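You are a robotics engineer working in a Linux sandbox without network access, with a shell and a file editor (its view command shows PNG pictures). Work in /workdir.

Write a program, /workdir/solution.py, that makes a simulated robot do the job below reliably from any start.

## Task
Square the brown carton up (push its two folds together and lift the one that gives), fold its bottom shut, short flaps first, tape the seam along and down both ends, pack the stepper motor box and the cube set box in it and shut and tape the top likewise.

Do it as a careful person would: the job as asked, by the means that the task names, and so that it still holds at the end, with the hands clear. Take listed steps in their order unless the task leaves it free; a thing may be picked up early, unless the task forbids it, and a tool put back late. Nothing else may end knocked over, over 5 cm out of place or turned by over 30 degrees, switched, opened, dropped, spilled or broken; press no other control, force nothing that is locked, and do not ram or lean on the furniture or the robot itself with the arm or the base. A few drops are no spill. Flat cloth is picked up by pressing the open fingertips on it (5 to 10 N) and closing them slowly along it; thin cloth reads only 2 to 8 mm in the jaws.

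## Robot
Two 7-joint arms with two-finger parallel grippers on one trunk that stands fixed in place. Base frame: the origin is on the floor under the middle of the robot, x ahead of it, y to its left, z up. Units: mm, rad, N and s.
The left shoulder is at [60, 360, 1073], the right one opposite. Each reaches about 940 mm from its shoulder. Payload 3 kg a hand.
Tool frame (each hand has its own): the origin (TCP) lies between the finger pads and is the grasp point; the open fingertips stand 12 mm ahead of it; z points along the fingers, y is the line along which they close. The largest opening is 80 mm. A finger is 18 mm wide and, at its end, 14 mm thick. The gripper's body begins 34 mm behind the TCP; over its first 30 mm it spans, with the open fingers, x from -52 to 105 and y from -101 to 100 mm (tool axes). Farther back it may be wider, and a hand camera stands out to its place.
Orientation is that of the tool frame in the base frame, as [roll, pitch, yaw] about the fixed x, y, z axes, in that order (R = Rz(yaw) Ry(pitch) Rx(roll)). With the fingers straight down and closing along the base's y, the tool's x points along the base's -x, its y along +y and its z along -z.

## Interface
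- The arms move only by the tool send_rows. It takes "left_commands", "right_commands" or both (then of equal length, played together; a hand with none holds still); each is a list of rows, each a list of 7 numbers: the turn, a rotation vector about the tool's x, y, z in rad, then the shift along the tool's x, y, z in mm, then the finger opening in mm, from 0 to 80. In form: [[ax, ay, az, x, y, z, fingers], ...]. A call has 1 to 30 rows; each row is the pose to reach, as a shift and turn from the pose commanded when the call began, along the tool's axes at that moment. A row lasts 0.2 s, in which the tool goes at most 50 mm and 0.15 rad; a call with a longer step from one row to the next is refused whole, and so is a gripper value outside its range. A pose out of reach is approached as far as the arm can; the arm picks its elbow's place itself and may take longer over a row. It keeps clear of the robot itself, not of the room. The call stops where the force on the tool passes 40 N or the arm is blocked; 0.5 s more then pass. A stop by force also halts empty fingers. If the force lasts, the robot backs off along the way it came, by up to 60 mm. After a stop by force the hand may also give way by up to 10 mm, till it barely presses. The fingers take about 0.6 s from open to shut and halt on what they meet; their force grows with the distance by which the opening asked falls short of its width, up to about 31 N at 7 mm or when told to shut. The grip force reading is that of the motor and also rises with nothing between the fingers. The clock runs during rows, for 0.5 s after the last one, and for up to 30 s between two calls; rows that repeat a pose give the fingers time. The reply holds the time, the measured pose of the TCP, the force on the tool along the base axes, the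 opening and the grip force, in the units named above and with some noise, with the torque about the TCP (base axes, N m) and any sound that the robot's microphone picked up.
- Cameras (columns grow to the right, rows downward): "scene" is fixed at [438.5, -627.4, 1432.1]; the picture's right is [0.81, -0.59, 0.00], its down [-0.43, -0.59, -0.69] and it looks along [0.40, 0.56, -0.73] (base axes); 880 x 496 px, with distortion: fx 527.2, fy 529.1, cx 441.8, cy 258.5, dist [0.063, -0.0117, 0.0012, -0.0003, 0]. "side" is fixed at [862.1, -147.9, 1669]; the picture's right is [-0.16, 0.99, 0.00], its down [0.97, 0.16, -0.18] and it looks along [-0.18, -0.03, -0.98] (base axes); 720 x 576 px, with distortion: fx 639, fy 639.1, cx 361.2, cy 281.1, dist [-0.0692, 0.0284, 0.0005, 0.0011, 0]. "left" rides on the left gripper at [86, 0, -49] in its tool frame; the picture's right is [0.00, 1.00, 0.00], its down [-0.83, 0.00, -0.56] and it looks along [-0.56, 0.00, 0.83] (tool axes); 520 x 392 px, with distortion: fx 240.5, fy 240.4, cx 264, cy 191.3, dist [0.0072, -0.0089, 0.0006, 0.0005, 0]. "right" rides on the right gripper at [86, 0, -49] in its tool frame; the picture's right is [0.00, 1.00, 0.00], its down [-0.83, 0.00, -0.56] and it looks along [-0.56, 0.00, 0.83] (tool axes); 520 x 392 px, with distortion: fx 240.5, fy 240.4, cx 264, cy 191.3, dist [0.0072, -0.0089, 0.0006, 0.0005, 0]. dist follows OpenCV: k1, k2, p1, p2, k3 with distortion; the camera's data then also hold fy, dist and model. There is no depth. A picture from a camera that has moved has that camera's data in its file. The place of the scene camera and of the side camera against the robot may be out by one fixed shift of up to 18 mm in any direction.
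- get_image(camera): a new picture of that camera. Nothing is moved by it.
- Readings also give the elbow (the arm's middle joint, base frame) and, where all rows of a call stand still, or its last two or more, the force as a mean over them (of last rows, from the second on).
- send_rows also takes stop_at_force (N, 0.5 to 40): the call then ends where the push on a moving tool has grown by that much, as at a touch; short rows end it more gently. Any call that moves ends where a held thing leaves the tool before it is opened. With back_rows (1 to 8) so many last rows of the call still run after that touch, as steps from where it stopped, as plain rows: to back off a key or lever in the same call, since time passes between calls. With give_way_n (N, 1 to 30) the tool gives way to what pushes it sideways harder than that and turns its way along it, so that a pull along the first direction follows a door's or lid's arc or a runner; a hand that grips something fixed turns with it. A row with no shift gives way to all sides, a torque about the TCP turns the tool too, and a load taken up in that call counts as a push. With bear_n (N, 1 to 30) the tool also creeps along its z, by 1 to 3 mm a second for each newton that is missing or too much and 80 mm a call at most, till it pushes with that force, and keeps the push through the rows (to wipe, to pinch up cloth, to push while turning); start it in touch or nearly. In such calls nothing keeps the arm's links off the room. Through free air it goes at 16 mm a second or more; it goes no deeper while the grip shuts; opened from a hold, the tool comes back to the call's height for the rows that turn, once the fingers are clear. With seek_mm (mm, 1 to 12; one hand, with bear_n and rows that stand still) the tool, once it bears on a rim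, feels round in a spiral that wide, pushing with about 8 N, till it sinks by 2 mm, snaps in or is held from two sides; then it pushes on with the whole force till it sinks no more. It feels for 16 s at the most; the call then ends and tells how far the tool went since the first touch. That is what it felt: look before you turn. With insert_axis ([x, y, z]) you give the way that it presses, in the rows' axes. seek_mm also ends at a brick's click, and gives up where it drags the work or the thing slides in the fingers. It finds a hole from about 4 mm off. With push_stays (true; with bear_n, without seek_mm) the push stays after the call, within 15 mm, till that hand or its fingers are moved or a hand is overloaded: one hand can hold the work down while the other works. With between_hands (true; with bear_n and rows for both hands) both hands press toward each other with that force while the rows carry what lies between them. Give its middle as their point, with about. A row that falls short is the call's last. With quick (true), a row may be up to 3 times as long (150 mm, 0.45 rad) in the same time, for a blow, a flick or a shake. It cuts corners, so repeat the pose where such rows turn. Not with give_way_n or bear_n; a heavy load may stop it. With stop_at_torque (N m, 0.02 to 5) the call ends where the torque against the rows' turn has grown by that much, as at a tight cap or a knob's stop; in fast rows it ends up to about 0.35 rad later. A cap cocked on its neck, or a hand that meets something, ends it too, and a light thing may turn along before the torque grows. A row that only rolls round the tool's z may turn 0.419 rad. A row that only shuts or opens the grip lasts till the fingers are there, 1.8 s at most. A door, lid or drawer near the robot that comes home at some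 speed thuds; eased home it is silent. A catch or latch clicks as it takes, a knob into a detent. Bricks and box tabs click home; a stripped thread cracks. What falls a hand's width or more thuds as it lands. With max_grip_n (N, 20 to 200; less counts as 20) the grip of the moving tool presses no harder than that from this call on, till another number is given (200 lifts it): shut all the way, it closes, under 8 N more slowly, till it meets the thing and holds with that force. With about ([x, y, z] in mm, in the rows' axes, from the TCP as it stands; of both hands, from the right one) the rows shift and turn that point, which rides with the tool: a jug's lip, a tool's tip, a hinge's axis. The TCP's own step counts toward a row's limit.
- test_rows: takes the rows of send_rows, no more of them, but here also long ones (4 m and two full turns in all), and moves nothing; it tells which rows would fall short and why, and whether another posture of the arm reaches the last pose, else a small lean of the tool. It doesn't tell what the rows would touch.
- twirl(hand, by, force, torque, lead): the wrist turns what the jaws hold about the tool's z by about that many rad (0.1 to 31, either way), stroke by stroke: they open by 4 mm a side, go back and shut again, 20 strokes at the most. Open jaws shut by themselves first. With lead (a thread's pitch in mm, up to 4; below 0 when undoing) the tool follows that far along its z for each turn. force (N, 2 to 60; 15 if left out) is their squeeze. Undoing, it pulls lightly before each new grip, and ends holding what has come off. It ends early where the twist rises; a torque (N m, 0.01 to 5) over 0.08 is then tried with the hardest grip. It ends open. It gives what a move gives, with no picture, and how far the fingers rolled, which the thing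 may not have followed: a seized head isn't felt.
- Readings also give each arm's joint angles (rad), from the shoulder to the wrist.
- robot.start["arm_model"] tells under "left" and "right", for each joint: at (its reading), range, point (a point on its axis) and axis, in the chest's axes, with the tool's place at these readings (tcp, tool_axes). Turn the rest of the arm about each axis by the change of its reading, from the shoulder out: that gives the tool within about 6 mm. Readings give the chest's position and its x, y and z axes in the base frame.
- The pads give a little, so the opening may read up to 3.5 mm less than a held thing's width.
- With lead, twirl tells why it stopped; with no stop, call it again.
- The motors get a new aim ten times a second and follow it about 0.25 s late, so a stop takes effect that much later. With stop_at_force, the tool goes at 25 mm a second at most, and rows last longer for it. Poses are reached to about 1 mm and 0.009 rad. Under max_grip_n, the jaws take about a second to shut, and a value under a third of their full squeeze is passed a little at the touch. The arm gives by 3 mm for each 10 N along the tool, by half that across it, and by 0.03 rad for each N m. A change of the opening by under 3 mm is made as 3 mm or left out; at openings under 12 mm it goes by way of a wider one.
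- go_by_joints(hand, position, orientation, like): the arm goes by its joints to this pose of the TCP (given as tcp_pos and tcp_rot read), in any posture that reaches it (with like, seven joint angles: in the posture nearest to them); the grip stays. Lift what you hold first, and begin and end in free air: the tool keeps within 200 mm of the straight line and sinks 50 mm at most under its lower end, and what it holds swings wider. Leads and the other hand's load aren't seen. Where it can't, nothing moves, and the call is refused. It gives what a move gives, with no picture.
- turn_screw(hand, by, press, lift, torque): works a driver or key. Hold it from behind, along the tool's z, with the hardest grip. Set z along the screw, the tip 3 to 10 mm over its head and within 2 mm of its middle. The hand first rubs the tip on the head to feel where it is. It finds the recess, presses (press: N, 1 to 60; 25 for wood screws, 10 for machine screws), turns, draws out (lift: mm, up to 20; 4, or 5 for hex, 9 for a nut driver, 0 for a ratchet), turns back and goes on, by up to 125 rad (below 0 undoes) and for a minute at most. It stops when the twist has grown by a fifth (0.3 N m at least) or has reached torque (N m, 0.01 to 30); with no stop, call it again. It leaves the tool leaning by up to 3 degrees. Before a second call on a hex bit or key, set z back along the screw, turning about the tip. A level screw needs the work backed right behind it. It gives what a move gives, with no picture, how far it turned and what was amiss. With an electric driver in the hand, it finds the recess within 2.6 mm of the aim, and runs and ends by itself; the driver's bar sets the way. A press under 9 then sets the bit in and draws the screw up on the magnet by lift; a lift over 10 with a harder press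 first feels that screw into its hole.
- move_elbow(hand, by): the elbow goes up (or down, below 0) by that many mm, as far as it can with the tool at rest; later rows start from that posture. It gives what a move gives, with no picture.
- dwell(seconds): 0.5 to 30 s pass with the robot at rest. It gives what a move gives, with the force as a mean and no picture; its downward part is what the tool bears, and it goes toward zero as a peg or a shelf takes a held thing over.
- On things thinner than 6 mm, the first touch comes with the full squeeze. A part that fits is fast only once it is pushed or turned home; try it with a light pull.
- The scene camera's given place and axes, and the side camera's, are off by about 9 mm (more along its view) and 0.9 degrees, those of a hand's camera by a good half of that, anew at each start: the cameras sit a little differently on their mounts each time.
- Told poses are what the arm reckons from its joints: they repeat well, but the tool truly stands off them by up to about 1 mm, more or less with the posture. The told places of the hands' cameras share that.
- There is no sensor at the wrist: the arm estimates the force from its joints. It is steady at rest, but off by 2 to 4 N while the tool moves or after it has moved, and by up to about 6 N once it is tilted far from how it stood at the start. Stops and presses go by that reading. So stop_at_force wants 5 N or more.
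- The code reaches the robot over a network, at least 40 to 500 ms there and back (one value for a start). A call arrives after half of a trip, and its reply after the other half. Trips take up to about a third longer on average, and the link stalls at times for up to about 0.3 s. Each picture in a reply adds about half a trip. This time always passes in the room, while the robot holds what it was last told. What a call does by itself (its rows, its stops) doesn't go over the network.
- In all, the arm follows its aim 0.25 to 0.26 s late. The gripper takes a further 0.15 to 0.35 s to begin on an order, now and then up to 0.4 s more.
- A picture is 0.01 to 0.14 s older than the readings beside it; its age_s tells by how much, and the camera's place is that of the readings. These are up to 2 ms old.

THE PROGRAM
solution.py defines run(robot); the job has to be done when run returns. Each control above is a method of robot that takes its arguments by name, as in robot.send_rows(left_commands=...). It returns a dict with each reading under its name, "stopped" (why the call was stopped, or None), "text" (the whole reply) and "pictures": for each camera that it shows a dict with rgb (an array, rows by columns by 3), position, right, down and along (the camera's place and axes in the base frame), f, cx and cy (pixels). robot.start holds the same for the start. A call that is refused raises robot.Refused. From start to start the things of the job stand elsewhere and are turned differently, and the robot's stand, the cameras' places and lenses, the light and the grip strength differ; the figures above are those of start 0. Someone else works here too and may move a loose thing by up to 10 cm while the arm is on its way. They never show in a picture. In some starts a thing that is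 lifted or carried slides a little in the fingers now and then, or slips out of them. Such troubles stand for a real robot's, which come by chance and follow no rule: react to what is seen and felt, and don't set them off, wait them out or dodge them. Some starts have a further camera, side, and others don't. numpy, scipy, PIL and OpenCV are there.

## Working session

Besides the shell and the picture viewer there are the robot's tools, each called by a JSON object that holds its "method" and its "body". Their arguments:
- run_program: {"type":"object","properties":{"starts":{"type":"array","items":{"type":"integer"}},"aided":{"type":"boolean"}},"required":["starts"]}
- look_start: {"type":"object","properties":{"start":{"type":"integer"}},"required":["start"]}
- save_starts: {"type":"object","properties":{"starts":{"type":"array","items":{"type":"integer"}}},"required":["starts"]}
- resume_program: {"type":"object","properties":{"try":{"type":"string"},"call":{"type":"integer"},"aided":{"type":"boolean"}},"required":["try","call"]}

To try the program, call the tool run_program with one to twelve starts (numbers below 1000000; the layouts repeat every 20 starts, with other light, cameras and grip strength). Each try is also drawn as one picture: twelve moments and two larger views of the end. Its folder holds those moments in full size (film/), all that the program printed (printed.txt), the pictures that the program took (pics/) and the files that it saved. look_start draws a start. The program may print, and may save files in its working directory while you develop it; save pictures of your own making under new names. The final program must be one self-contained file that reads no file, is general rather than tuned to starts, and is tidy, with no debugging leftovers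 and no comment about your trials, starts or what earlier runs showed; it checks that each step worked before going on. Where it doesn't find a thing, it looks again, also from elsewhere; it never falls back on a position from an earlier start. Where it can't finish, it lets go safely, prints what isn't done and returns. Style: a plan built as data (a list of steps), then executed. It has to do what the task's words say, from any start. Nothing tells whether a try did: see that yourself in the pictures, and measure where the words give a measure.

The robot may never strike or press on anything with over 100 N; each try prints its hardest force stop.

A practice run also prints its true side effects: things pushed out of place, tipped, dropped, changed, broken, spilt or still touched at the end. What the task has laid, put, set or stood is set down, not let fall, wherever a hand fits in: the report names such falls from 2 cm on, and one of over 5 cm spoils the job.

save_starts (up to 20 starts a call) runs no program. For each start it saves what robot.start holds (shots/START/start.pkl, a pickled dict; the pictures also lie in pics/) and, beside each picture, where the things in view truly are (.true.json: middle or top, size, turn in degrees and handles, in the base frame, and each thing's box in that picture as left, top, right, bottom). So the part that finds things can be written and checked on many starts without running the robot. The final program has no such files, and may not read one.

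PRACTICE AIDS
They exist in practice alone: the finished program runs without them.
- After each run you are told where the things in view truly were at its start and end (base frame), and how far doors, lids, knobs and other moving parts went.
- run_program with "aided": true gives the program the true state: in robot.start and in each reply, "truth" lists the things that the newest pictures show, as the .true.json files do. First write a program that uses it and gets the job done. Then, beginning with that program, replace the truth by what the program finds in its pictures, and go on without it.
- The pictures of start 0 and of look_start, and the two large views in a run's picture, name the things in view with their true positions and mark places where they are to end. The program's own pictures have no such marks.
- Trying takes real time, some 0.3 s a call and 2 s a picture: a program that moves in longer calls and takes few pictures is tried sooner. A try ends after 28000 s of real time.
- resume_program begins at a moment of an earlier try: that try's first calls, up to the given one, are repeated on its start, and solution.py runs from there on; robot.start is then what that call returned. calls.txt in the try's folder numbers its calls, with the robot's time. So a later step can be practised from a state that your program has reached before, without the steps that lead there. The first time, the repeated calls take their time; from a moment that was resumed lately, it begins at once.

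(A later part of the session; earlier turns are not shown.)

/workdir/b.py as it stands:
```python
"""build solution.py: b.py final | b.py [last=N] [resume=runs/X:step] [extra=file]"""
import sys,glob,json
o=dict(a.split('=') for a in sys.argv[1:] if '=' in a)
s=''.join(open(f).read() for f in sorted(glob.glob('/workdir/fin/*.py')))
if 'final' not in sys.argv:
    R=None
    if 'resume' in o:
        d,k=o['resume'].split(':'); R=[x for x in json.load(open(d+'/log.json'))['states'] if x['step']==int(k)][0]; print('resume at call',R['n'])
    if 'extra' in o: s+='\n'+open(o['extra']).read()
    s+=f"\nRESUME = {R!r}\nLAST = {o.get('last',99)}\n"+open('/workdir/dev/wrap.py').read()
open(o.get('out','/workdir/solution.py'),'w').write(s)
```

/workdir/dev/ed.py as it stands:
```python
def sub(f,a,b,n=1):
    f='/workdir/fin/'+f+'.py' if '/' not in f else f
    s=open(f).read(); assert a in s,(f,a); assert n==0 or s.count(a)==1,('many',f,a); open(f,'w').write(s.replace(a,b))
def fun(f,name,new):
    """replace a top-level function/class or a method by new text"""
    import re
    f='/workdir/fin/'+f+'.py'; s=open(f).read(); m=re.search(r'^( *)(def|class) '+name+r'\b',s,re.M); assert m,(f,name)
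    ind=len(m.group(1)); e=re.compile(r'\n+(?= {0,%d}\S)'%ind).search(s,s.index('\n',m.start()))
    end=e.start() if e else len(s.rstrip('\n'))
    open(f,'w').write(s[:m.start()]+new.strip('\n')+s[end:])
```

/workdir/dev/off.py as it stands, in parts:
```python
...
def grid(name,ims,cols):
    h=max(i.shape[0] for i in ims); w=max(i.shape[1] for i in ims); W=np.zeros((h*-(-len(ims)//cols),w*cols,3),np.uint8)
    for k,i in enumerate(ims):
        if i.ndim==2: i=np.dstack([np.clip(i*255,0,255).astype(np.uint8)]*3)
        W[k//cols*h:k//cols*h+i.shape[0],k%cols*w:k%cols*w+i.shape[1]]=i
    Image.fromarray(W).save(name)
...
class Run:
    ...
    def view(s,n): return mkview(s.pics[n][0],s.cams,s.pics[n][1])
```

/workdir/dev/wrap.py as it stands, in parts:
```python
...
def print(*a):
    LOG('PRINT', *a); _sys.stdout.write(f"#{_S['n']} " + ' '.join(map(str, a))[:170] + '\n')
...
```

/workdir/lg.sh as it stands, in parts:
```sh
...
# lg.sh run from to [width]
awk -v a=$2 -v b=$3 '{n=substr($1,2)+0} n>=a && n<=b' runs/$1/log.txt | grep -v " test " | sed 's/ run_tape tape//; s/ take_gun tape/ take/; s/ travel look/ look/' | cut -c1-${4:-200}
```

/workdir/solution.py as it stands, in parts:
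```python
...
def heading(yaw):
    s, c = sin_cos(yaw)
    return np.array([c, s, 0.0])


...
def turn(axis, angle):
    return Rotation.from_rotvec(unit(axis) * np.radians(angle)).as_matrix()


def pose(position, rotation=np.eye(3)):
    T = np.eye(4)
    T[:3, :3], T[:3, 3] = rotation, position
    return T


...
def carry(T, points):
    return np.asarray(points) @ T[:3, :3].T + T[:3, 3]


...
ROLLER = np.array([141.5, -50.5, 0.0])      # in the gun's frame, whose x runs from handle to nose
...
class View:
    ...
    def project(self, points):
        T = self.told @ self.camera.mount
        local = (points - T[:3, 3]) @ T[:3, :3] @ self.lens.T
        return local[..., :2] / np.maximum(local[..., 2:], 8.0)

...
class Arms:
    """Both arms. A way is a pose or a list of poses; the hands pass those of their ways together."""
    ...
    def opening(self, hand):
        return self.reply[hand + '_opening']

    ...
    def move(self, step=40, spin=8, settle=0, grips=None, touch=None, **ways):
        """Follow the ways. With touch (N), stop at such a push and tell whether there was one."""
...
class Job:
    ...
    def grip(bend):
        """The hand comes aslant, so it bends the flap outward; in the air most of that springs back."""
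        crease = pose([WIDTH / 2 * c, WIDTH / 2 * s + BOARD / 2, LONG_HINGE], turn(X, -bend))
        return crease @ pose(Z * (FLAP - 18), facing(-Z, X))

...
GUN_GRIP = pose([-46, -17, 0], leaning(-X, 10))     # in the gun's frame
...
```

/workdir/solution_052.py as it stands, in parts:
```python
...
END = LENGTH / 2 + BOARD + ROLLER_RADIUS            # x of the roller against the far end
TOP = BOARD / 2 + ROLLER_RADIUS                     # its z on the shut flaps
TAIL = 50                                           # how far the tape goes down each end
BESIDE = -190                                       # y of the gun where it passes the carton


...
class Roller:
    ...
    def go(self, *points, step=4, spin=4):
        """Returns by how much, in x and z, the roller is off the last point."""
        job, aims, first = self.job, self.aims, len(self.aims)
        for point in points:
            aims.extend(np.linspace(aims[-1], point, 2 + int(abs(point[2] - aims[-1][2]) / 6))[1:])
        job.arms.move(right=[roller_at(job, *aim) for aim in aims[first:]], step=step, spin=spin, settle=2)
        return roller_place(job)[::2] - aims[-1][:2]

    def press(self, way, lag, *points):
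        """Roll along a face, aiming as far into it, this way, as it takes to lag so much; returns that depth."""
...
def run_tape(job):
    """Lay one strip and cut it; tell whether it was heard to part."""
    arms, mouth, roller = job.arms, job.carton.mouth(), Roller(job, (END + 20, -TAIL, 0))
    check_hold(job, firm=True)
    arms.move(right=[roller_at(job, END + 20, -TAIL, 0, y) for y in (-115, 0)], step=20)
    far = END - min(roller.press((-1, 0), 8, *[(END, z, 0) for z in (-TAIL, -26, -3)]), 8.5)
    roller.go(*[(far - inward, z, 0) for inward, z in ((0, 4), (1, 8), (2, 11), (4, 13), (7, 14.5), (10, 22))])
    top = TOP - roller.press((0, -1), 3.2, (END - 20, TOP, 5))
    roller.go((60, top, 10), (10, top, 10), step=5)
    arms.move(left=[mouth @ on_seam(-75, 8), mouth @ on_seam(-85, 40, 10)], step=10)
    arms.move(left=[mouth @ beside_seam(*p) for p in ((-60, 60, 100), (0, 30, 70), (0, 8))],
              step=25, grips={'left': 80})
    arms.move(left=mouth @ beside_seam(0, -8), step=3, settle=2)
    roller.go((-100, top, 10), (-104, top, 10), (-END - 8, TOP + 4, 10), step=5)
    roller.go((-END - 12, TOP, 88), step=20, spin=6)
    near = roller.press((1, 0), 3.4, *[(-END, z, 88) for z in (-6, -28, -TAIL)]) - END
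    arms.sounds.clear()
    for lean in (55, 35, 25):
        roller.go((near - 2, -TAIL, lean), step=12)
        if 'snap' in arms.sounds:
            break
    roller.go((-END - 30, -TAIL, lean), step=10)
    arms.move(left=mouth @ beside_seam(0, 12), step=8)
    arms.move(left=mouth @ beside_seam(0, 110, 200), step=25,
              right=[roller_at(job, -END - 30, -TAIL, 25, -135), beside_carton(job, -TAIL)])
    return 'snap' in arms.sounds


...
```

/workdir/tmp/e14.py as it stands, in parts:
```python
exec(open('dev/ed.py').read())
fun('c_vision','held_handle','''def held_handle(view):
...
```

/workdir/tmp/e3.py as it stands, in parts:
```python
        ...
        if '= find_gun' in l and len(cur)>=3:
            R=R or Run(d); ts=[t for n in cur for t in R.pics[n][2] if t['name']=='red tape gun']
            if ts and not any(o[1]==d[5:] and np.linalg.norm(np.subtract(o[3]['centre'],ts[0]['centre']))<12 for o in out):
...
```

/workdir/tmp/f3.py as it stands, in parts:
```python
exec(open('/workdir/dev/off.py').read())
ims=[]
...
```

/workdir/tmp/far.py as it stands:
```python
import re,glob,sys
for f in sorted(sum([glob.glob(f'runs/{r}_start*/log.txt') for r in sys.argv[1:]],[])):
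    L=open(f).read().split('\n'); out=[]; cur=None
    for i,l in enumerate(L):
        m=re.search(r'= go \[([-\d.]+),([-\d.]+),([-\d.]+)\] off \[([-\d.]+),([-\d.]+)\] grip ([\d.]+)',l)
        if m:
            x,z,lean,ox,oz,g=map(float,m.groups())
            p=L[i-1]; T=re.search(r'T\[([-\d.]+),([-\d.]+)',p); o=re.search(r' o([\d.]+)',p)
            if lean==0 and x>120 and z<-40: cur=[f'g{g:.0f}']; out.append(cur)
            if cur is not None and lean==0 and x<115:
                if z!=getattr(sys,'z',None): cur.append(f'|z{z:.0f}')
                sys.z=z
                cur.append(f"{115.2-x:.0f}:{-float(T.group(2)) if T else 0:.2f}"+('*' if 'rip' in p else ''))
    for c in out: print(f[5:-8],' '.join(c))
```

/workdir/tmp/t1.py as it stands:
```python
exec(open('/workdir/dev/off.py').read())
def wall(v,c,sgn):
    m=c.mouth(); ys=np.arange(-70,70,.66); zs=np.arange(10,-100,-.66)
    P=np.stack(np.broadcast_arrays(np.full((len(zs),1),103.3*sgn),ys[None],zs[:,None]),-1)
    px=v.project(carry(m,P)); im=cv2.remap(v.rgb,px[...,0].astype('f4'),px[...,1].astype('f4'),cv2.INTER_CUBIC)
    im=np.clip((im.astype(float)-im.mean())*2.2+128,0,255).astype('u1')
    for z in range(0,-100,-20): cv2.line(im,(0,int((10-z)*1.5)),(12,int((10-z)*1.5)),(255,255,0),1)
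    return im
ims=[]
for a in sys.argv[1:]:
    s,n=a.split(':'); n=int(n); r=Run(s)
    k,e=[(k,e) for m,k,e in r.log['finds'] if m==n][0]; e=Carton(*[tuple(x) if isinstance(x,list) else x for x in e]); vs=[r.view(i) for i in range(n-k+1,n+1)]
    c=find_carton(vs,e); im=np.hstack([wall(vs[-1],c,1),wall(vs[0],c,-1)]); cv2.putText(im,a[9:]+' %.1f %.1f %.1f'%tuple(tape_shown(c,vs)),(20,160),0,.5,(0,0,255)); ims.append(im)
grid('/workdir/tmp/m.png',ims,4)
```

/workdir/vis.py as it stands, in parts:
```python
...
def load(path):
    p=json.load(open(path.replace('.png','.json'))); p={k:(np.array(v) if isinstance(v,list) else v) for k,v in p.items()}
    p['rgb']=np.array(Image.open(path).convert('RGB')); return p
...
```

View /workdir/tmp/m.png

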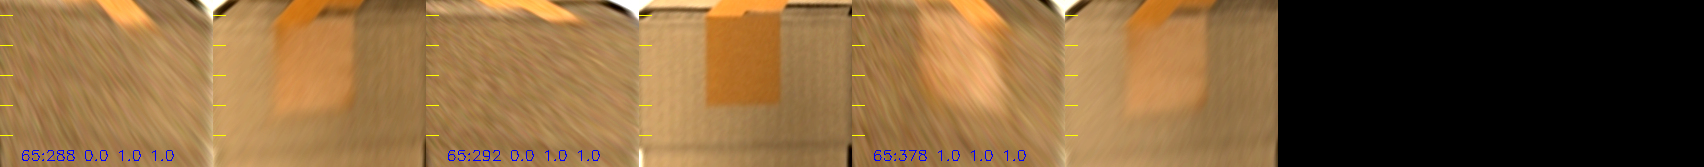

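```bash
cd /workdir && grep -n "^GUN_GRIP\|^def gun_grip\|^def grip_gun" -A6 solution.py | head -50; python - <<'E'
exec(open('dev/off.py').read())
r=Run('054_start65')
ims=[]
for n in r.pics:
    f,op,truth=r.pics[n]
    g=[t for t in truth or [] if t['name']=='red tape gun']
    if g and 'right' in f and op>50 and 150<n<225:
        v=r.view(n); G=pose(g[0]['centre'],turn(Z,g[0]['yaw']))
        print(n,carry(np.linalg.inv(G),v.told[:3,3]))
        xs=np.arange(-60,190,.5); ys=np.arange(80,-100,-.5)
        for z in (-22,20):
            P=np.stack(np.broadcast_arrays(xs[None],ys[:,None],float(z)),-1)
            px=v.project(carry(G,P)).astype('f4'); im=cv2.remap(v.rgb,px[...,0],px[...,1],cv2.INTER_CUBIC)
            c=lambda x,y:(int((x+60)*2),int((80-y)*2))
            cv2.circle(im,c(141.5,-50.5),24,(0,255,0)); cv2.circle(im,c(35,7.5),110,(0,255,0)); cv2.putText(im,f'{n} z{z}',(3,14),0,.5,(0,0,255))
            ims.append(im)
grid('tmp/m.png',ims[-6:],2)
E
```

```text
1402:GUN_GRIP = pose([-46, -17, 0], leaning(-X, 10))     # in the gun's frame
1403-
1404-
1405-def gun_gap(a, b, part=GUN_BODY[2]):
1406-    return np.linalg.norm(carry(a, part) - carry(b, part), axis=1).max()
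1407-
1408-
--
1423:def grip_gun(job, grip):
1424-    """Take the gun by its handle, at a tool pose that is given in its frame."""
1425-    arms = job.arms
1426-    job.travel(right=back_from(job.gun @ grip, 110), grips={'right': 60})
1427-    seen, worth = refit_gun(job.gun, [job.view('right')] + ([] if lies_flat(job.gun) else job.views))
1428-    if worth < 0.4 or gun_gap(seen, job.gun, GUN_BODY[0]) > 20:
1429-        raise Trouble('the tape gun is not where it was')
193 [-179.92   57.12  252.4 ]
219 [-158.73  -16.8   143.9 ]
```

View /workdir/tmp/m.png

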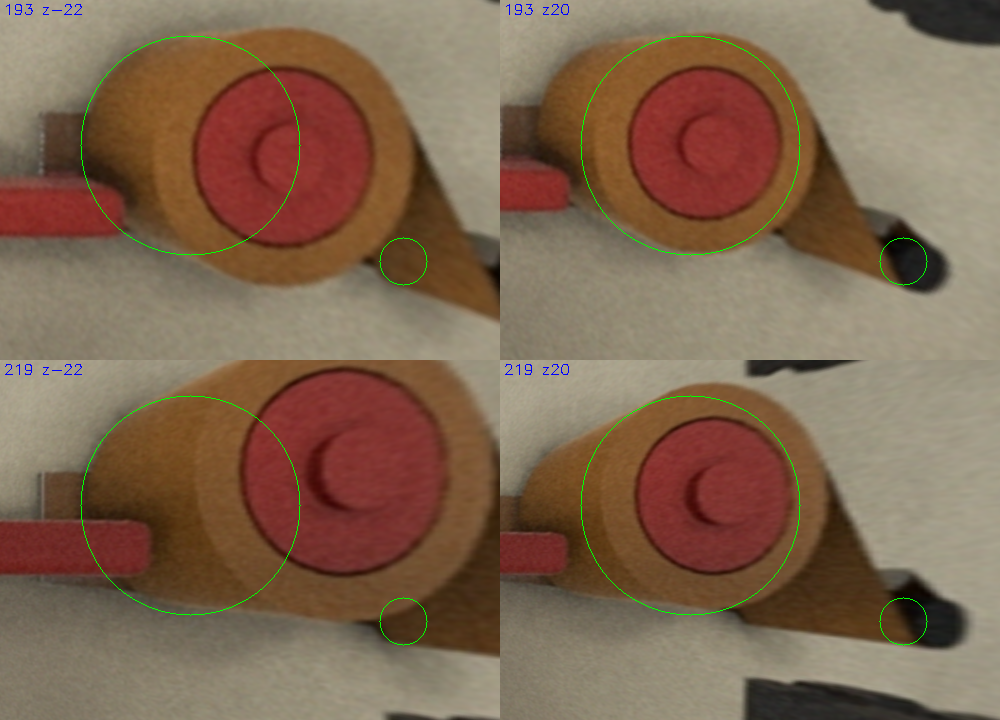

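```bash
cd /workdir && mkdir -p exp && cat > exp/lean_tpl.py <<'E'

def run(robot):
    arms = Arms(robot); arms.grip['right'] = 0
    T0 = arms.at('right'); u = heading(-11.3); v = np.cross(Z, u)
    P = carry(T0 @ np.linalg.inv(GUN_GRIP), ROLLER)
    def at(depth, dz, lean):
        return pose(P - u * (20 + depth) + Z * dz) @ pose([0, 0, 0], turn(v, -lean)) @ pose(-P) @ T0
    arms.move(right=at(-12, 0, LEAN), step=10, spin=4, settle=2)
    out = []
    for depth in range(2, 36, 2):
        arms.sounds.clear()
        arms.move(right=[at(depth, 0, LEAN), at(depth, 0, LEAN), at(depth, 16, LEAN), at(depth, 0, LEAN)], step=4, settle=2)
        lag = (carry(arms.at('right') @ np.linalg.inv(GUN_GRIP), ROLLER) - carry(arms.aim['right'] @ np.linalg.inv(GUN_GRIP), ROLLER)) @ u
        out.append(f"{depth}:lag{lag:.1f},o{arms.opening('right')}" + ('*RIP' if 'rip' in arms.sounds else ''))
        if 'rip' in arms.sounds: break
    print('lean', LEAN, ' '.join(out))
E
mk(){ (cat solution_052.py; echo "LEAN = $1"; cat exp/lean_tpl.py) > solution.py; }; mk 0; sed -n 226,230p runs/054_start65/calls.txt
```

```text
226 434.1 s get_image
227 437.7 s send_rows
228 437.8 s get_image
229 439.0 s send_rows
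230 440.6 s send_rows
```

{"method": "resume_program", "body": {"try": "054_start65", "call": 227, "aided": true}}

```text
start 65: the program ran to its end; ended at 465 s after 10 calls; force stops 0; side effects: kit carton back bottom is still touched; kit carton front bottom is still touched; kit gun is still touched; picture: runs/055_start65/film.png
truly, at the start (base frame, mm): brown carton middle [723.0, -179.0, 742.0], turned -98.0 degrees; stepper motor box middle [770.0, -10.0, 765.0], turned 113.0 degrees; brown carton inside top [683.0, -174.0, 813.0], turned -98.0 degrees; cube set box middle [680.0, 98.0, 755.0], turned 0.0 degrees; brown carton back bottom flap middle [623.0, -307.0, 751.0], turned to 0.0 degrees (shut 90.0, open 0.0); brown carton back wall middle [704.0, -318.0, 751.0], turned to 178.0 degrees (shut 90.0, open 0.0); brown carton back top flap middle [785.0, -329.0, 751.0], turned to 0.0 degrees (shut 90.0, open 0.0); brown carton front bottom flap middle [642.0, -169.0, 742.0], turned to 0.0 degrees (shut 90.0, open 0.0); brown carton left bottom flap middle [650.0, -139.0, 748.0], turned to 0.0 degrees (shut 90.0, open 0.0); brown carton left wall middle [727.0, -150.0, 748.0], turned to 2.0 degrees (shut 90.0, open 0.0); brown carton front top flap middle [803.0, -190.0, 742.0], turned to 0.0 degrees (shut 90.0, open 0.0); brown carton left top flap middle [803.0, -160.0, 748.0], turned to 0.0 degrees (shut 90.0, open 0.0)
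truly, at the end (base frame, mm): brown carton middle [699.0, 1.0, 856.0], turned 170.0 degrees; stepper motor box middle [795.0, 247.0, 765.0], turned 0.0 degrees; brown carton inside top [686.0, -70.0, 896.0], turned 170.0 degrees; cube set box middle [595.0, 247.0, 755.0], turned 0.0 degrees; brown carton right bottom flap middle [619.0, -59.0, 895.0], turned to 95.8 degrees (shut 90.0, open 0.0); brown carton right wall middle [584.0, -52.0, 856.0], turned to 88.1 degrees (shut 90.0, open 0.0); red tape gun middle [835.0, -101.0, 996.0], turned -30.0 degrees; brown carton back bottom flap middle [676.0, -105.0, 902.0], turned to 89.5 degrees (shut 90.0, open 0.0); brown carton front bottom flap middle [692.0, -34.0, 902.0], turned to 89.8 degrees (shut 90.0, open 0.0); brown carton back wall middle [669.0, -140.0, 856.0], turned to 91.9 degrees (shut 90.0, open 0.0); brown carton left bottom flap middle [750.0, -80.0, 895.0], turned to 95.4 degrees (shut 90.0, open 0.0); brown carton right top flap middle [584.0, -52.0, 779.0], turned to 0.0 degrees (shut 90.0, open 0.0); brown carton back top flap middle [670.0, -139.0, 775.0], turned to 1.3 degrees (shut 90.0, open 0.0); brown carton front top flap middle [699.0, 1.0, 775.0], turned to 0.3 degrees (shut 90.0, open 0.0); brown carton left wall middle [784.0, -87.0, 856.0], turned to 88.1 degrees (shut 90.0, open 0.0); brown carton left top flap middle [784.0, -87.0, 779.0], turned to 0.0 degrees (shut 90.0, open 0.0)
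truly, parts that move: brown carton back bottom flap turns from 90 (shut) to 0 (open) degrees: 0 at the start, -50.3 to 90.5 on the way, 89.5 at the end; brown carton back wall turns from 90 (shut) to 0 (open) degrees: 178 at the start, 45 to 178 on the way, 91.9 at the end; brown carton back top flap turns from 90 (shut) to 0 (open) degrees: 0 at the start, -0.8 to 4.8 on the way, 1.3 at the end; brown carton front bottom flap turns from 90 (shut) to 0 (open) degrees: 0 at the start, -52.5 to 90.5 on the way, 89.8 at the end; brown carton left bottom flap turns from 90 (shut) to 0 (open) degrees: 0 at the start, 0 to 157.3 on the way, 95.4 at the end; brown carton left wall turns from 90 (shut) to 0 (open) degrees: 2 at the start, 2 to 135 on the way, 88.1 at the end; brown carton front top flap turns from 90 (shut) to 0 (open) degrees: 0 at the start, 0 to 4.6 on the way, 0.3 at the end; brown carton left top flap turns from 90 (shut) to 0 (open) degrees: 0 at the start, 0 to 0 on the way, 0 at the end
lean 0 2:lag1.3,o22.0 4:lag2.6,o22.0 6:lag3.4,o22.0 8:lag3.7,o22.2 10:lag4.0,o22.4 12:lag3.8,o22.4 14:lag3.6,o22.6 16:lag4.0,o22.8 18:lag4.2,o23.2*RIP
```

```bash
cd /workdir && (cat solution_052.py; echo "LEAN = 15"; cat exp/lean_tpl.py) > solution.py
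```

```text
(no output)
```

{"method": "resume_program", "body": {"try": "054_start65", "call": 227, "aided": true}}

```text
start 65: the program ran to its end; ended at 452 s after 5 calls; force stops 0; side effects: kit carton back bottom is still touched; kit carton front bottom is still touched; kit gun is still touched; picture: runs/056_start65/film.png
truly, at the start (base frame, mm): brown carton middle [723.0, -179.0, 742.0], turned -98.0 degrees; stepper motor box middle [770.0, -10.0, 765.0], turned 113.0 degrees; brown carton inside top [683.0, -174.0, 813.0], turned -98.0 degrees; cube set box middle [680.0, 98.0, 755.0], turned 0.0 degrees; brown carton back bottom flap middle [623.0, -307.0, 751.0], turned to 0.0 degrees (shut 90.0, open 0.0); brown carton back wall middle [704.0, -318.0, 751.0], turned to 178.0 degrees (shut 90.0, open 0.0); brown carton back top flap middle [785.0, -329.0, 751.0], turned to 0.0 degrees (shut 90.0, open 0.0); brown carton front bottom flap middle [642.0, -169.0, 742.0], turned to 0.0 degrees (shut 90.0, open 0.0); brown carton left bottom flap middle [650.0, -139.0, 748.0], turned to 0.0 degrees (shut 90.0, open 0.0); brown carton left wall middle [727.0, -150.0, 748.0], turned to 2.0 degrees (shut 90.0, open 0.0); brown carton front top flap middle [803.0, -190.0, 742.0], turned to 0.0 degrees (shut 90.0, open 0.0); brown carton left top flap middle [803.0, -160.0, 748.0], turned to 0.0 degrees (shut 90.0, open 0.0)
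truly, at the end (base frame, mm): brown carton middle [699.0, 0.0, 856.0], turned 170.0 degrees; stepper motor box middle [795.0, 247.0, 765.0], turned 0.0 degrees; brown carton inside top [686.0, -70.0, 896.0], turned 170.0 degrees; cube set box middle [595.0, 247.0, 755.0], turned 0.0 degrees; brown carton right bottom flap middle [619.0, -59.0, 895.0], turned to 95.8 degrees (shut 90.0, open 0.0); brown carton right wall middle [584.0, -52.0, 856.0], turned to 88.3 degrees (shut 90.0, open 0.0); red tape gun middle [805.0, -94.0, 1006.0], turned -15.0 degrees; brown carton back bottom flap middle [676.0, -105.0, 902.0], turned to 89.6 degrees (shut 90.0, open 0.0); brown carton front bottom flap middle [693.0, -35.0, 902.0], turned to 89.9 degrees (shut 90.0, open 0.0); brown carton back wall middle [669.0, -140.0, 856.0], turned to 91.7 degrees (shut 90.0, open 0.0); brown carton left bottom flap middle [750.0, -81.0, 895.0], turned to 95.4 degrees (shut 90.0, open 0.0); brown carton right top flap middle [584.0, -52.0, 779.0], turned to 0.0 degrees (shut 90.0, open 0.0); brown carton back top flap middle [669.0, -139.0, 775.0], turned to 1.3 degrees (shut 90.0, open 0.0); brown carton left wall middle [784.0, -88.0, 856.0], turned to 88.3 degrees (shut 90.0, open 0.0); carton leaflet middle [996.0, -169.0, 873.0], turned -82.0 degrees
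truly, parts that move: brown carton back bottom flap turns from 90 (shut) to 0 (open) degrees: 0 at the start, 0 to 89.6 on the way, 89.6 at the end; brown carton back wall turns from 90 (shut) to 0 (open) degrees: 178 at the start, 91.7 to 178 on the way, 91.7 at the end; brown carton back top flap turns from 90 (shut) to 0 (open) degrees: 0 at the start, 0 to 1.3 on the way, 1.3 at the end; brown carton front bottom flap turns from 90 (shut) to 0 (open) degrees: 0 at the start, 0 to 89.9 on the way, 89.9 at the end; brown carton left bottom flap turns from 90 (shut) to 0 (open) degrees: 0 at the start, 0 to 95.4 on the way, 95.4 at the end; brown carton left wall turns from 90 (shut) to 0 (open) degrees: 2 at the start, 2 to 88.3 on the way, 88.3 at the end; brown carton front top flap turns from 90 (shut) to 0 (open) degrees: 0 at the start, 0 to 0 on the way, 0 at the end; brown carton left top flap turns from 90 (shut) to 0 (open) degrees: 0 at the start, 0 to 0 on the way, 0 at the end
lean 15 2:lag1.1,o22.0 4:lag2.5,o22.0 6:lag3.5,o22.0 8:lag4.4,o22.0*RIP
```

```bash
cd /workdir && python - <<'E'
exec(open('dev/ed.py').read())
sub('j_tape',"""TAIL = 50                                           # how far the tape goes down each end
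""","""TAIL = 50                                           # how far the tape goes down each end
FAR_LEAN = 14                                       # at the far end, where the gun's weight then helps the jaws press
""")
sub('j_tape',"""    far = END - min(roller.press((-1, 0), 8, *[(END, z, 0) for z in (-TAIL, -26, -3)]), 8.5)
    roller.go(*[(far - inward, z, 0) for inward, z in ((0, 4), (1, 8), (2, 11), (4, 13), (7, 14.5), (10, 22))])
""","""    far = END - min(roller.press((-1, 0), 7, *[(END, z, FAR_LEAN) for z in (-TAIL, -26, -3)]), 8.5)
    roller.go(*[(far - inward, z, FAR_LEAN) for inward, z in ((0, 4), (1, 8), (2, 11), (4, 13), (7, 14.5), (10, 22))])
""")
E
awk 'length>120' fin/*.py; python b.py last=11 resume=runs/054_start65:9; python - <<'E'
import json
print([(x['step'],x['n']) for x in json.load(open('/workdir/runs/054_start65/log.json'))['states']])
E
```

```text
resume at call 198
[(0, 0), (1, 27), (1, 61), (2, 89), (3, 106), (4, 131), (5, 147), (6, 159), (7, 174), (8, 190), (9, 198), (10, 277), (11, 284), (8, 295), (9, 306), (10, 368), (11, 374)]
```

{"method": "resume_program", "body": {"try": "054_start65", "call": 198, "aided": true}}

```text
start 65: the program ran to its end; ended at 910 s after 274 calls; force stops 0; side effects: none; picture: runs/057_start65/film.png
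truly, at the start (base frame, mm): brown carton middle [723.0, -179.0, 742.0], turned -98.0 degrees; stepper motor box middle [770.0, -10.0, 765.0], turned 113.0 degrees; brown carton inside top [683.0, -174.0, 813.0], turned -98.0 degrees; cube set box middle [680.0, 98.0, 755.0], turned 0.0 degrees; brown carton back bottom flap middle [623.0, -307.0, 751.0], turned to 0.0 degrees (shut 90.0, open 0.0); brown carton back wall middle [704.0, -318.0, 751.0], turned to 178.0 degrees (shut 90.0, open 0.0); brown carton back top flap middle [785.0, -329.0, 751.0], turned to 0.0 degrees (shut 90.0, open 0.0); brown carton front bottom flap middle [642.0, -169.0, 742.0], turned to 0.0 degrees (shut 90.0, open 0.0); brown carton left bottom flap middle [650.0, -139.0, 748.0], turned to 0.0 degrees (shut 90.0, open 0.0); brown carton left wall middle [727.0, -150.0, 748.0], turned to 2.0 degrees (shut 90.0, open 0.0); brown carton front top flap middle [803.0, -190.0, 742.0], turned to 0.0 degrees (shut 90.0, open 0.0); brown carton left top flap middle [803.0, -160.0, 748.0], turned to 0.0 degrees (shut 90.0, open 0.0)
truly, at the end (base frame, mm): brown carton middle [703.0, -1.0, 856.0], turned 172.0 degrees; stepper motor box middle [795.0, 247.0, 765.0], turned 0.0 degrees; brown carton inside top [692.0, -72.0, 896.0], turned 172.0 degrees; cube set box middle [595.0, 247.0, 755.0], turned 0.0 degrees; brown carton back wall middle [678.0, -142.0, 856.0], turned to 91.9 degrees (shut 90.0, open 0.0); brown carton back bottom flap middle [683.0, -107.0, 902.0], turned to 90.2 degrees (shut 90.0, open 0.0); brown carton right bottom flap middle [624.0, -63.0, 895.0], turned to 95.5 degrees (shut 90.0, open 0.0); brown carton right wall middle [589.0, -57.0, 856.0],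 turned to 88.1 degrees (shut 90.0, open 0.0); brown carton back top flap middle [678.0, -142.0, 775.0], turned to 0.8 degrees (shut 90.0, open 0.0); brown carton front bottom flap middle [698.0, -36.0, 902.0], turned to 90.5 degrees (shut 90.0, open 0.0); brown carton left bottom flap middle [756.0, -80.0, 895.0], turned to 95.2 degrees (shut 90.0, open 0.0); brown carton right top flap middle [589.0, -57.0, 779.0], turned to 0.0 degrees (shut 90.0, open 0.0)
truly, parts that move: brown carton back bottom flap turns from 90 (shut) to 0 (open) degrees: 0 at the start, -50.3 to 90.5 on the way, 90.2 at the end; brown carton back wall turns from 90 (shut) to 0 (open) degrees: 178 at the start, 45 to 178 on the way, 91.9 at the end; brown carton back top flap turns from 90 (shut) to 0 (open) degrees: 0 at the start, -0.8 to 4.8 on the way, 0.8 at the end; brown carton front bottom flap turns from 90 (shut) to 0 (open) degrees: 0 at the start, -52.5 to 90.6 on the way, 90.5 at the end; brown carton left bottom flap turns from 90 (shut) to 0 (open) degrees: 0 at the start, 0 to 157.3 on the way, 95.2 at the end; brown carton left wall turns from 90 (shut) to 0 (open) degrees: 2 at the start, 2 to 135 on the way, 88.1 at the end; brown carton front top flap turns from 90 (shut) to 0 (open) degrees: 0 at the start, 0 to 4.6 on the way, 0.4 at the end; brown carton left top flap turns from 90 (shut) to 0 (open) degrees: 0 at the start, 0 to 0 on the way, 0 at the end
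#292 Trouble (check the bottom tape): the tape does not cover the seam and both ends.
#384 Trouble (check the bottom tape): the tape does not cover the seam and both ends.
```

```bash
cd /workdir && grep "= go\|tape_shown\|heard\|PRINT" runs/057_start65/log.txt | sed 's/l\[[^r]*r\[/r[/; s/ run_tape tape//' | cut -c1-130 | awk 'NR<=62'; grep tape_shown runs/057_start65/log.txt; python tmp/t1.py 057_start65:288 057_start65:292 057_start65:384 057_start65:472
```

```text
#229 = go [126.2,-50,14] off [-0.4,0.1] grip 21.9
#230 = go [115.2,-50,14] off [0.6,-0.1] grip 22.3
#231 = go [111.2,-50,14] off [4.1,1.1] grip 22.4
#232 = go [108.1,-50,14] off [6.5,1.5] grip 22.7
#233 = go [108.1,-26,14] off [5.4,0.7] grip 22.1
#234 447s  go press r[778,-91,1067] e[1.2,-0.9,-0] F[4,-1,-6] o22.0 T[-0.29,-0.8,-0.17] heard: rip 
#234 = go [106.7,-26,14] off [6,0.3] grip 21.8
#235 = go [105.9,-26,14] off [6.7,0.3] grip 21.8
#236 = go [105.9,-3,14] off [5.8,0.3] grip 22.0
#237 452s  go press r[776,-91,1091] e[1.1,-1.3,0.8] F[4,1,-4] o22.2 T[-0.27,-0.74,-0.17] heard: rip 
#237 = go [104.9,-3,14] off [6.1,1.1] grip 21.5
#238 = go [96.7,22,14] off [-0,-0.6] grip 22.3
#240 = go [95.2,24.6,5] off [0.1,-0] grip 21.7
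#241 = go [95.2,13.6,5] off [0.3,-0.4] grip 21.7
#242 459s  go press r[794,-94,1105] e[-0.4,-0.3,2.6] F[1,-0,1] o22.0 heard: rip 
#242 = go [95.2,9.6,5] off [0.2,2.6] grip 21.8
#243 = go [95.2,8.9,5] off [0.3,3.3] grip 21.8
#244 466s  go r[695,-73,1106] e[0.2,0.1,3.2] F[0,0,3] o22.0 T[-0.21,-0.28,-0.16] heard: rip, rip, rip 
#244 = go [10,8.9,10] off [1,3.2] grip 22.3
#248 482s  go r[565,-48,1112] e[0.3,-0.3,0.3] F[1,0,-5] o22.0 heard: rip, rip, rip 
#248 = go [-123.2,17.6,10] off [-0.1,0.3] grip 22.1
#249 = go [-127.2,13.6,88] off [-0.5,-0.2] grip 21.5
#251 = go [-126.2,-6,88] off [-0.8,0.7] grip 22.3
#252 = go [-115.2,-6,88] off [-0.7,0.5] grip 22.5
#253 492s  go press r[390,-13,936] e[-2.5,0.7,-0.8] F[-7,3,-4] o22.0 T[-0.34,0.3,-0.38] heard: rip 
#253 = go [-111.2,-6,88] off [-2.7,-1.3] grip 22.7
#254 = go [-109.5,-6,88] off [-3.4,-1.3] grip 21.7
#255 = go [-108.5,-6,88] off [-3.6,-1.6] grip 22.0
#256 = go [-107.8,-6,88] off [-3.8,-1.8] grip 22.1
#257 498s  go press r[393,-14,915] e[-3.3,0.3,-0.6] F[-8,2,-3] o22.0 T[-0.26,0.27,-0.05] heard: rip 
#257 = go [-107.8,-28,88] off [-3.4,-1.1] grip 21.9
#258 = go [-106.8,-28,88] off [-4.1,-1.4] grip 21.8
#259 501s  go press r[394,-14,893] e[-3.3,0.5,-0.2] F[-8,3,-5] o22.0 T[-0.1,0.3,-0.16] heard: rip 
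#259 = go [-106.8,-50,88] off [-3.6,-1.1] grip 22.3
#260 = go [-106.1,-50,88] off [-4.3,-1.1] grip 22.6
#261 = go [-108.1,-50,55] off [0.3,-0] grip 21.9
#262 508s  go r[499,-35,1026] e[-0.9,-0.2,-0.5] F[-4,2,-4] o22.4 T[-0.06,0.38,-0.16] heard: snap 
#262 = go [-108.1,-50,35] off [-1.5,-0.8] grip 21.4
#263 = go [-145.2,-50,35] off [0.9,-0.1] grip 22.0
#288 = tape_shown (0.80 1.00 1.00) 0.0s
#292 = tape_shown (0.80 1.00 1.00) 0.0s
#292 PRINT Trouble (check the bottom tape): the tape does not cover the seam and both ends.
#322 = go [126.2,-50,14] off [0.1,-0.5] grip 22.3
#323 = go [115.2,-50,14] off [0.9,-0.4] grip 21.9
#324 = go [111.2,-50,14] off [3.7,0.3] grip 22.4
#325 = go [107.2,-50,14] off [5.9,1.4] grip 22.2
#326 = go [105.9,-50,14] off [6.3,1.2] grip 22.2
#327 = go [105,-50,14] off [6.8,1.2] grip 22.0
#328 624s  go press r[779,-87,1067] e[0.7,-0.7,0.1] F[4,0,-6] o22.4 T[-0.31,-0.75,-0.11] heard: rip 
#328 = go [105,-26,14] off [4.5,0.4] grip 21.5
#329 = go [101.9,-26,14] off [5.6,-0.1] grip 21.7
#330 = go [100.2,-26,14] off [5.4,0.2] grip 21.6
#331 = go [98.2,-26,14] off [5.3,0.6] grip 22.0
#332 = go [96.1,-26,14] off [5.7,0.8] grip 21.6
#333 630s  go press r[771,-86,1090] e[1.4,-1,0.2] F[3,-0,-5] o23.2 T[-0.25,-0.74,-0.32] heard: rip 
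#333 = go [96.1,-3,14] off [5.1,0.5] grip 22.1
#334 = go [96.7,22,14] off [-1.1,-0.2] grip 21.6
#336 = go [95.2,24.6,5] off [0.4,-0.3] grip 21.8
#337 = go [95.2,13.6,5] off [-0.6,0.3] grip 22.4
#338 638s  go press r[798,-90,1107] e[-0.4,-0,3.3] F[-0,0,2] o22.0 heard: rip 
#338 = go [95.2,10.4,5] off [-0.4,3.3] grip 21.9
#339 644s  go r[698,-72,1107] e[0.3,0.1,3.1] F[0,-0,3] o22.0 T[-0.15,-0.3,-0.16] heard: rip, rip, rip 
#288 = tape_shown (0.80 1.00 1.00) 0.0s
#292 = tape_shown (0.80 1.00 1.00) 0.0s
#380 = tape_shown (0.80 1.00 1.00) 0.0s
#384 = tape_shown (0.80 1.00 1.00) 0.0s
#469 = tape_shown (1.00 1.00 1.00) 0.0sTraceback (most recent call last):
  File "/workdir/tmp/t1.py", line 12, in <module>
    k,e=[(k,e) for m,k,e in r.log['finds'] if m==n][0]; e=Carton(*[tuple(x) if isinstance(x,list) else x for x in e]); vs=[r.view(i) for i in range(n-k+1,n+1)]
        ~~~~~~~~~~~~~~~~~~~~~~~~~~~~~~~~~~~~~~~~~~~^^^
IndexError: list index out of range
```

View /workdir/tmp/m.png

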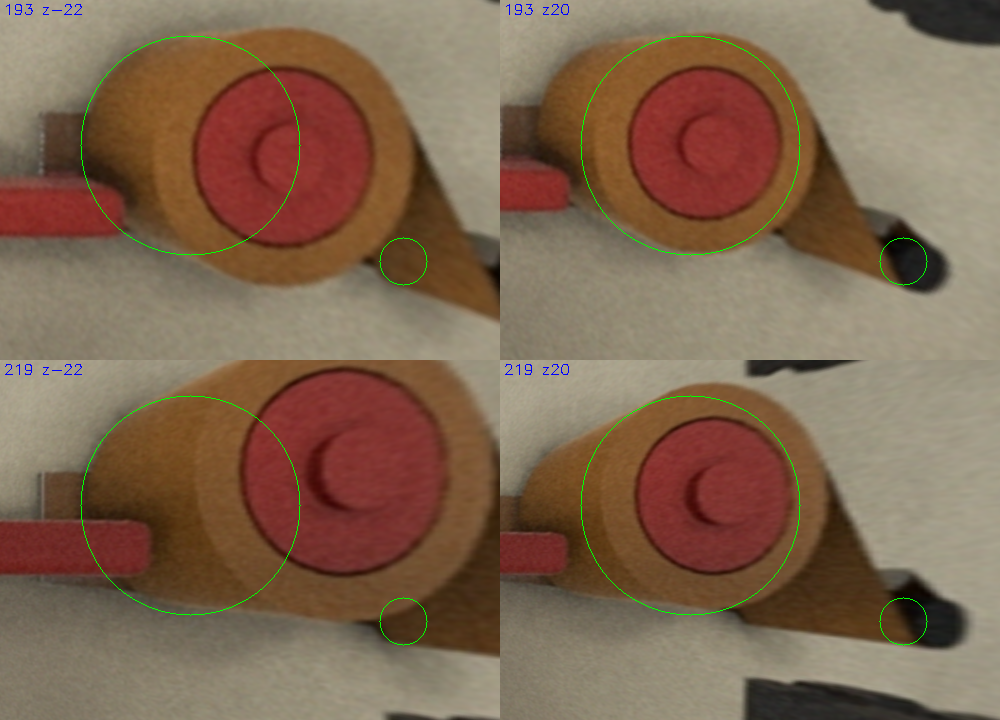

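```bash
cd /workdir && grep "= go\|heard" runs/057_start65/log.txt | sed 's/l\[[^r]*r\[/r[/; s/ run_tape tape//' | awk '{n=substr($1,2)+0} n>400 && n<432' | cut -c1-130; python tmp/t1.py 057_start65:288 057_start65:292 057_start65:384 057_start65:469
```

```text
#414 = go [126.2,-50,14] off [-0.9,-0.3] grip 22.2
#415 = go [115.2,-50,14] off [1,0.3] grip 22.1
#416 = go [111.2,-50,14] off [4.1,0.5] grip 22.0
#417 = go [108.8,-50,14] off [5.7,0.8] grip 21.5
#418 795s  go press r[785,-88,1068] e[0.6,-0.9,0.9] F[4,0,-6] o22.0 T[-0.13,-0.81,-0.15] heard: rip 
#418 = go [108.8,-26,14] off [4.7,1.2] grip 22.2
#419 796s  go press r[784,-87,1068] e[1.3,-0.7,0.5] F[4,0,-5] o22.2 T[-0.18,-0.81,-0.13] heard: rip 
#419 = go [107.1,-26,14] off [5.4,0.8] grip 22.0
#420 = go [106.3,-26,14] off [6,0.6] grip 21.4
#421 = go [106.3,-3,14] off [4.5,1.2] grip 22.1
#422 801s  go press r[781,-87,1092] e[1.3,-0.7,1.3] F[5,0,-4] o22.4 T[-0.23,-0.77,-0.04] heard: rip 
#422 = go [104.4,-3,14] off [5.6,1.7] grip 21.8
#423 = go [103.8,-3,14] off [6.2,1.7] grip 21.9
#424 = go [96.7,22,14] off [-0.4,0.1] grip 22.2
#426 = go [95.2,24.6,5] off [0,-0.8] grip 22.3
#427 = go [95.2,13.6,5] off [-0.1,-0.3] grip 22.7
#428 810s  go press r[800,-90,1105] e[-0.5,-0.3,2.1] F[-0,0,2] o22.0 heard: rip 
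#428 = go [95.2,10.3,5] off [0.1,2.1] grip 21.9
#429 815s  go r[700,-74,1106] e[0.1,-1.2,2.1] F[1,0,2] o22.0 T[-0.08,-0.34,0.04] heard: rip, rip, rip 
#429 = go [10,10.3,10] off [1.5,2.1] grip 21.7
```

View /workdir/tmp/m.png

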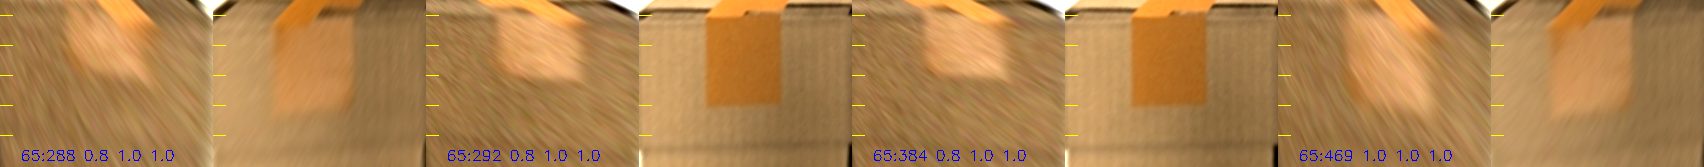

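```bash
cd /workdir && sed -i "s/cur.append(f\"{115.2-x:.0f}:.*/cur.append(f\"{115.2-x:.0f}\"+'*'*p.count('rip'))/; s/lean==0/lean in (0,14)/g" tmp/far.py && python tmp/far.py 050 051 054 057 | sed 's/_start/ /; s/|z22.*//'; grep "pic right check_hold press" runs/050_start45/log.txt runs/051_start45/log.txt | cut -c1-250 | head -12
```

```text
050 40 g41 |z-50 4 8 9 |z-26 9* 9 |z-3 9* 
050 40 g41 |z-50 4 8* |z-26 8* 9 |z-3 9* 
050 41 g33 |z-50 4 8 10 |z-26 10* 11 |z-3 11* 12 
050 41 g34 |z-50 4 8* 9 10 |z-26 10* 11 |z-3 11* 12 
050 43 g43 |z-50 4 8 8 9 |z-26 9* |z-3 9* 10 
050 43 g43 |z-50 4 8* |z-26 8* |z-3 8* 
050 44 g33 |z-50 4 8 9 |z-26 9* 10 |z-3 10* 11 
050 44 g33 |z-50 4 8* |z-26 8* 9 10 |z-3 10* 10 
050 45 g23 |z-50 4 8 12 14 16 18 |z-26 18* |z-3 18 
050 45 g23 |z-50 4 8 11* 13 15 18 |z-26 18* |z-3 18* 
050 46 g34 |z-50 4 8 9 |z-26 9* 10 |z-3 10* 11 
050 46 g34 |z-50 4 8* 9 11 |z-26 11* 12 |z-3 12* 13 
050 47 g41 |z-50 4 8 9 |z-26 9* 10 |z-3 10* 
050 47 g41 |z-50 4 8* 9 |z-26 9* 9 |z-3 9* 
050 48 g36 |z-50 4 7 |z-26 7* 8 |z-3 8* 
050 48 g36 |z-50 4 8* |z-26 8* 9 |z-3 9* 10 
050 49 g24 |z-50 4 8 10 12 14 16 18 |z-26 18* |z-3 18* 
050 50 g24 |z-50 4 8 12 15 18 |z-26 18* |z-3 18* 
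050 50 g24 |z-50 4 8* 10 11 13 14 16 18* |z-26 18** |z-3 18* 
050 51 g31 |z-50 4 8 9 |z-26 9* 10 |z-3 10* 12 
050 51 g32 |z-50 4 8* 9 |z-26 9* 10 |z-3 10* 10 
050 52 g34 |z-50 4 8 9 |z-26 9* 10 |z-3 10* 10 
050 52 g34 |z-50 4 8* |z-26 8* |z-3 8* 9 
051 18 g26 |z-50 4 8 11 14 17 19 |z-26 19* |z-3 19* 
051 18 g26 |z-50 4 8* 10 12 15 16 18 |z-26 18* |z-3 18* 
051 18 g26 |z-50 4 8* 11 13 15 16 18 |z-26 18* |z-3 18* 
051 40 g41 |z-50 4 7 |z-26 7* 8 |z-3 8* 9 
051 40 g41 |z-50 4 8* 10 |z-26 10* 11 |z-3 11* 
051 40 g41 |z-50 4 8* |z-26 8* |z-3 8* 
051 45 g23 |z-50 4 8 10 13 14 16 17 |z-26 17* |z-3 17 
051 45 g23 |z-50 4 8 11* 14 16 18 |z-26 18* |z-3 18* 
051 45 g23 |z-50 4 8 12* 14 17 19 |z-26 19 |z-3 19* 
051 49 g24 |z-50 4 8 11 14 16 19 |z-26 19* |z-3 19* 
051 49 g24 |z-50 4 8 10* 12 14 15 17 18 |z-26 18* |z-3 18* 
051 49 g24 |z-50 4 8* 11 13 15 17 |z-26 17* |z-3 17* 
054 65 g22 |z-50 4 8 11 13 14 15 17 18 |z-26 18 |z-3 18 
054 65 g22 |z-50 4 8 11 14 17 20 |z-26 20* |z-3 20 
054 70 g22 |z-50 4 8 11 12 14 16 18 |z-26 18* |z-3 18* 
057 65 g22 |z-50 4 7 |z-26 7 8* 9 |z-3 9 10* 
057 65 g22 |z-50 4 8 9 10 |z-26 10* 13 15 17 19 |z-3 19* 
057 65 g22 |z-50 4 6 |z-26 6* 8* 9 |z-3 9 11* 11 
runs/050_start45/log.txt:#205 pic right check_hold press run_tape tape  
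runs/050_start45/log.txt:#217 pic right check_hold press run_tape tape  
runs/050_start45/log.txt:#227 pic right check_hold press run_tape tape  
runs/050_start45/log.txt:#421 pic right check_hold press run_tape tape  
runs/050_start45/log.txt:#433 pic right check_hold press run_tape tape  
runs/050_start45/log.txt:#443 pic right check_hold press run_tape tape  
runs/051_start45/log.txt:#207 pic right check_hold press _press run_tape tape  inhand[-147.1,4.7,41] C[684.5,-71,856] y169.0 t90 w88 b(90,95,90,96) t(1,6,0,0) S[795,248,765] y0.0 Q[596,247,755] y0.0 G[853,-108,888] y168.0 t90
runs/051_start45/log.txt:#252 pic right check_hold press _press run_tape tape  inhand[-145,4,47.3] C[680,-69,856] y170.0 t90 w88 b(90,95,90,96) t(1,6,1,0) S[795,248,765] y0.0 Q[596,247,755] y0.0 G[850,-101,888] y168.0 t90
runs/051_start45/log.txt:#313 pic right check_hold press _press run_tape tape  inhand[-44.1,18.8,14.2] C[675,-68,856] y171.0 t90 w87 b(90,95,90,96) S[795,248,765] y0.0 Q[596,247,755] y0.0 G[860,-102,994] y82.0 t91
runs/051_start45/log.txt:#326 pic right check_hold press _press run_tape tape  inhand[-45.9,18.2,14.4] C[674.5,-67,856] y171.0 t90 w87 b(90,95,90,96) S[795,248,765] y0.0 Q[596,247,755] y0.0 G[821,-95,1064] y71.0 t91
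runs/051_start45/log.txt:#336 pic right check_hold press _press run_tape tape  inhand[-48.2,17.3,15.8] C[674.5,-67.5,856] y171.0 t90 w87 b(90,95,90,96) S[795,248,765] y0.0 Q[596,247,755] y0.0 G[417,-23,972] y-10.0 t90
runs/051_start45/log.txt:#545 pic right check_hold press _press run_tape tape  inhand[-43.8,18.7,13.6] C[684,-70,787] y-11.0 t90 w87 b(90,90,90,90) t(89,90,90,90) S[645,-70,772] y-11.0 Q[724,-87,762] y-13.0 G[869,-106,925] y82.0 t92
```

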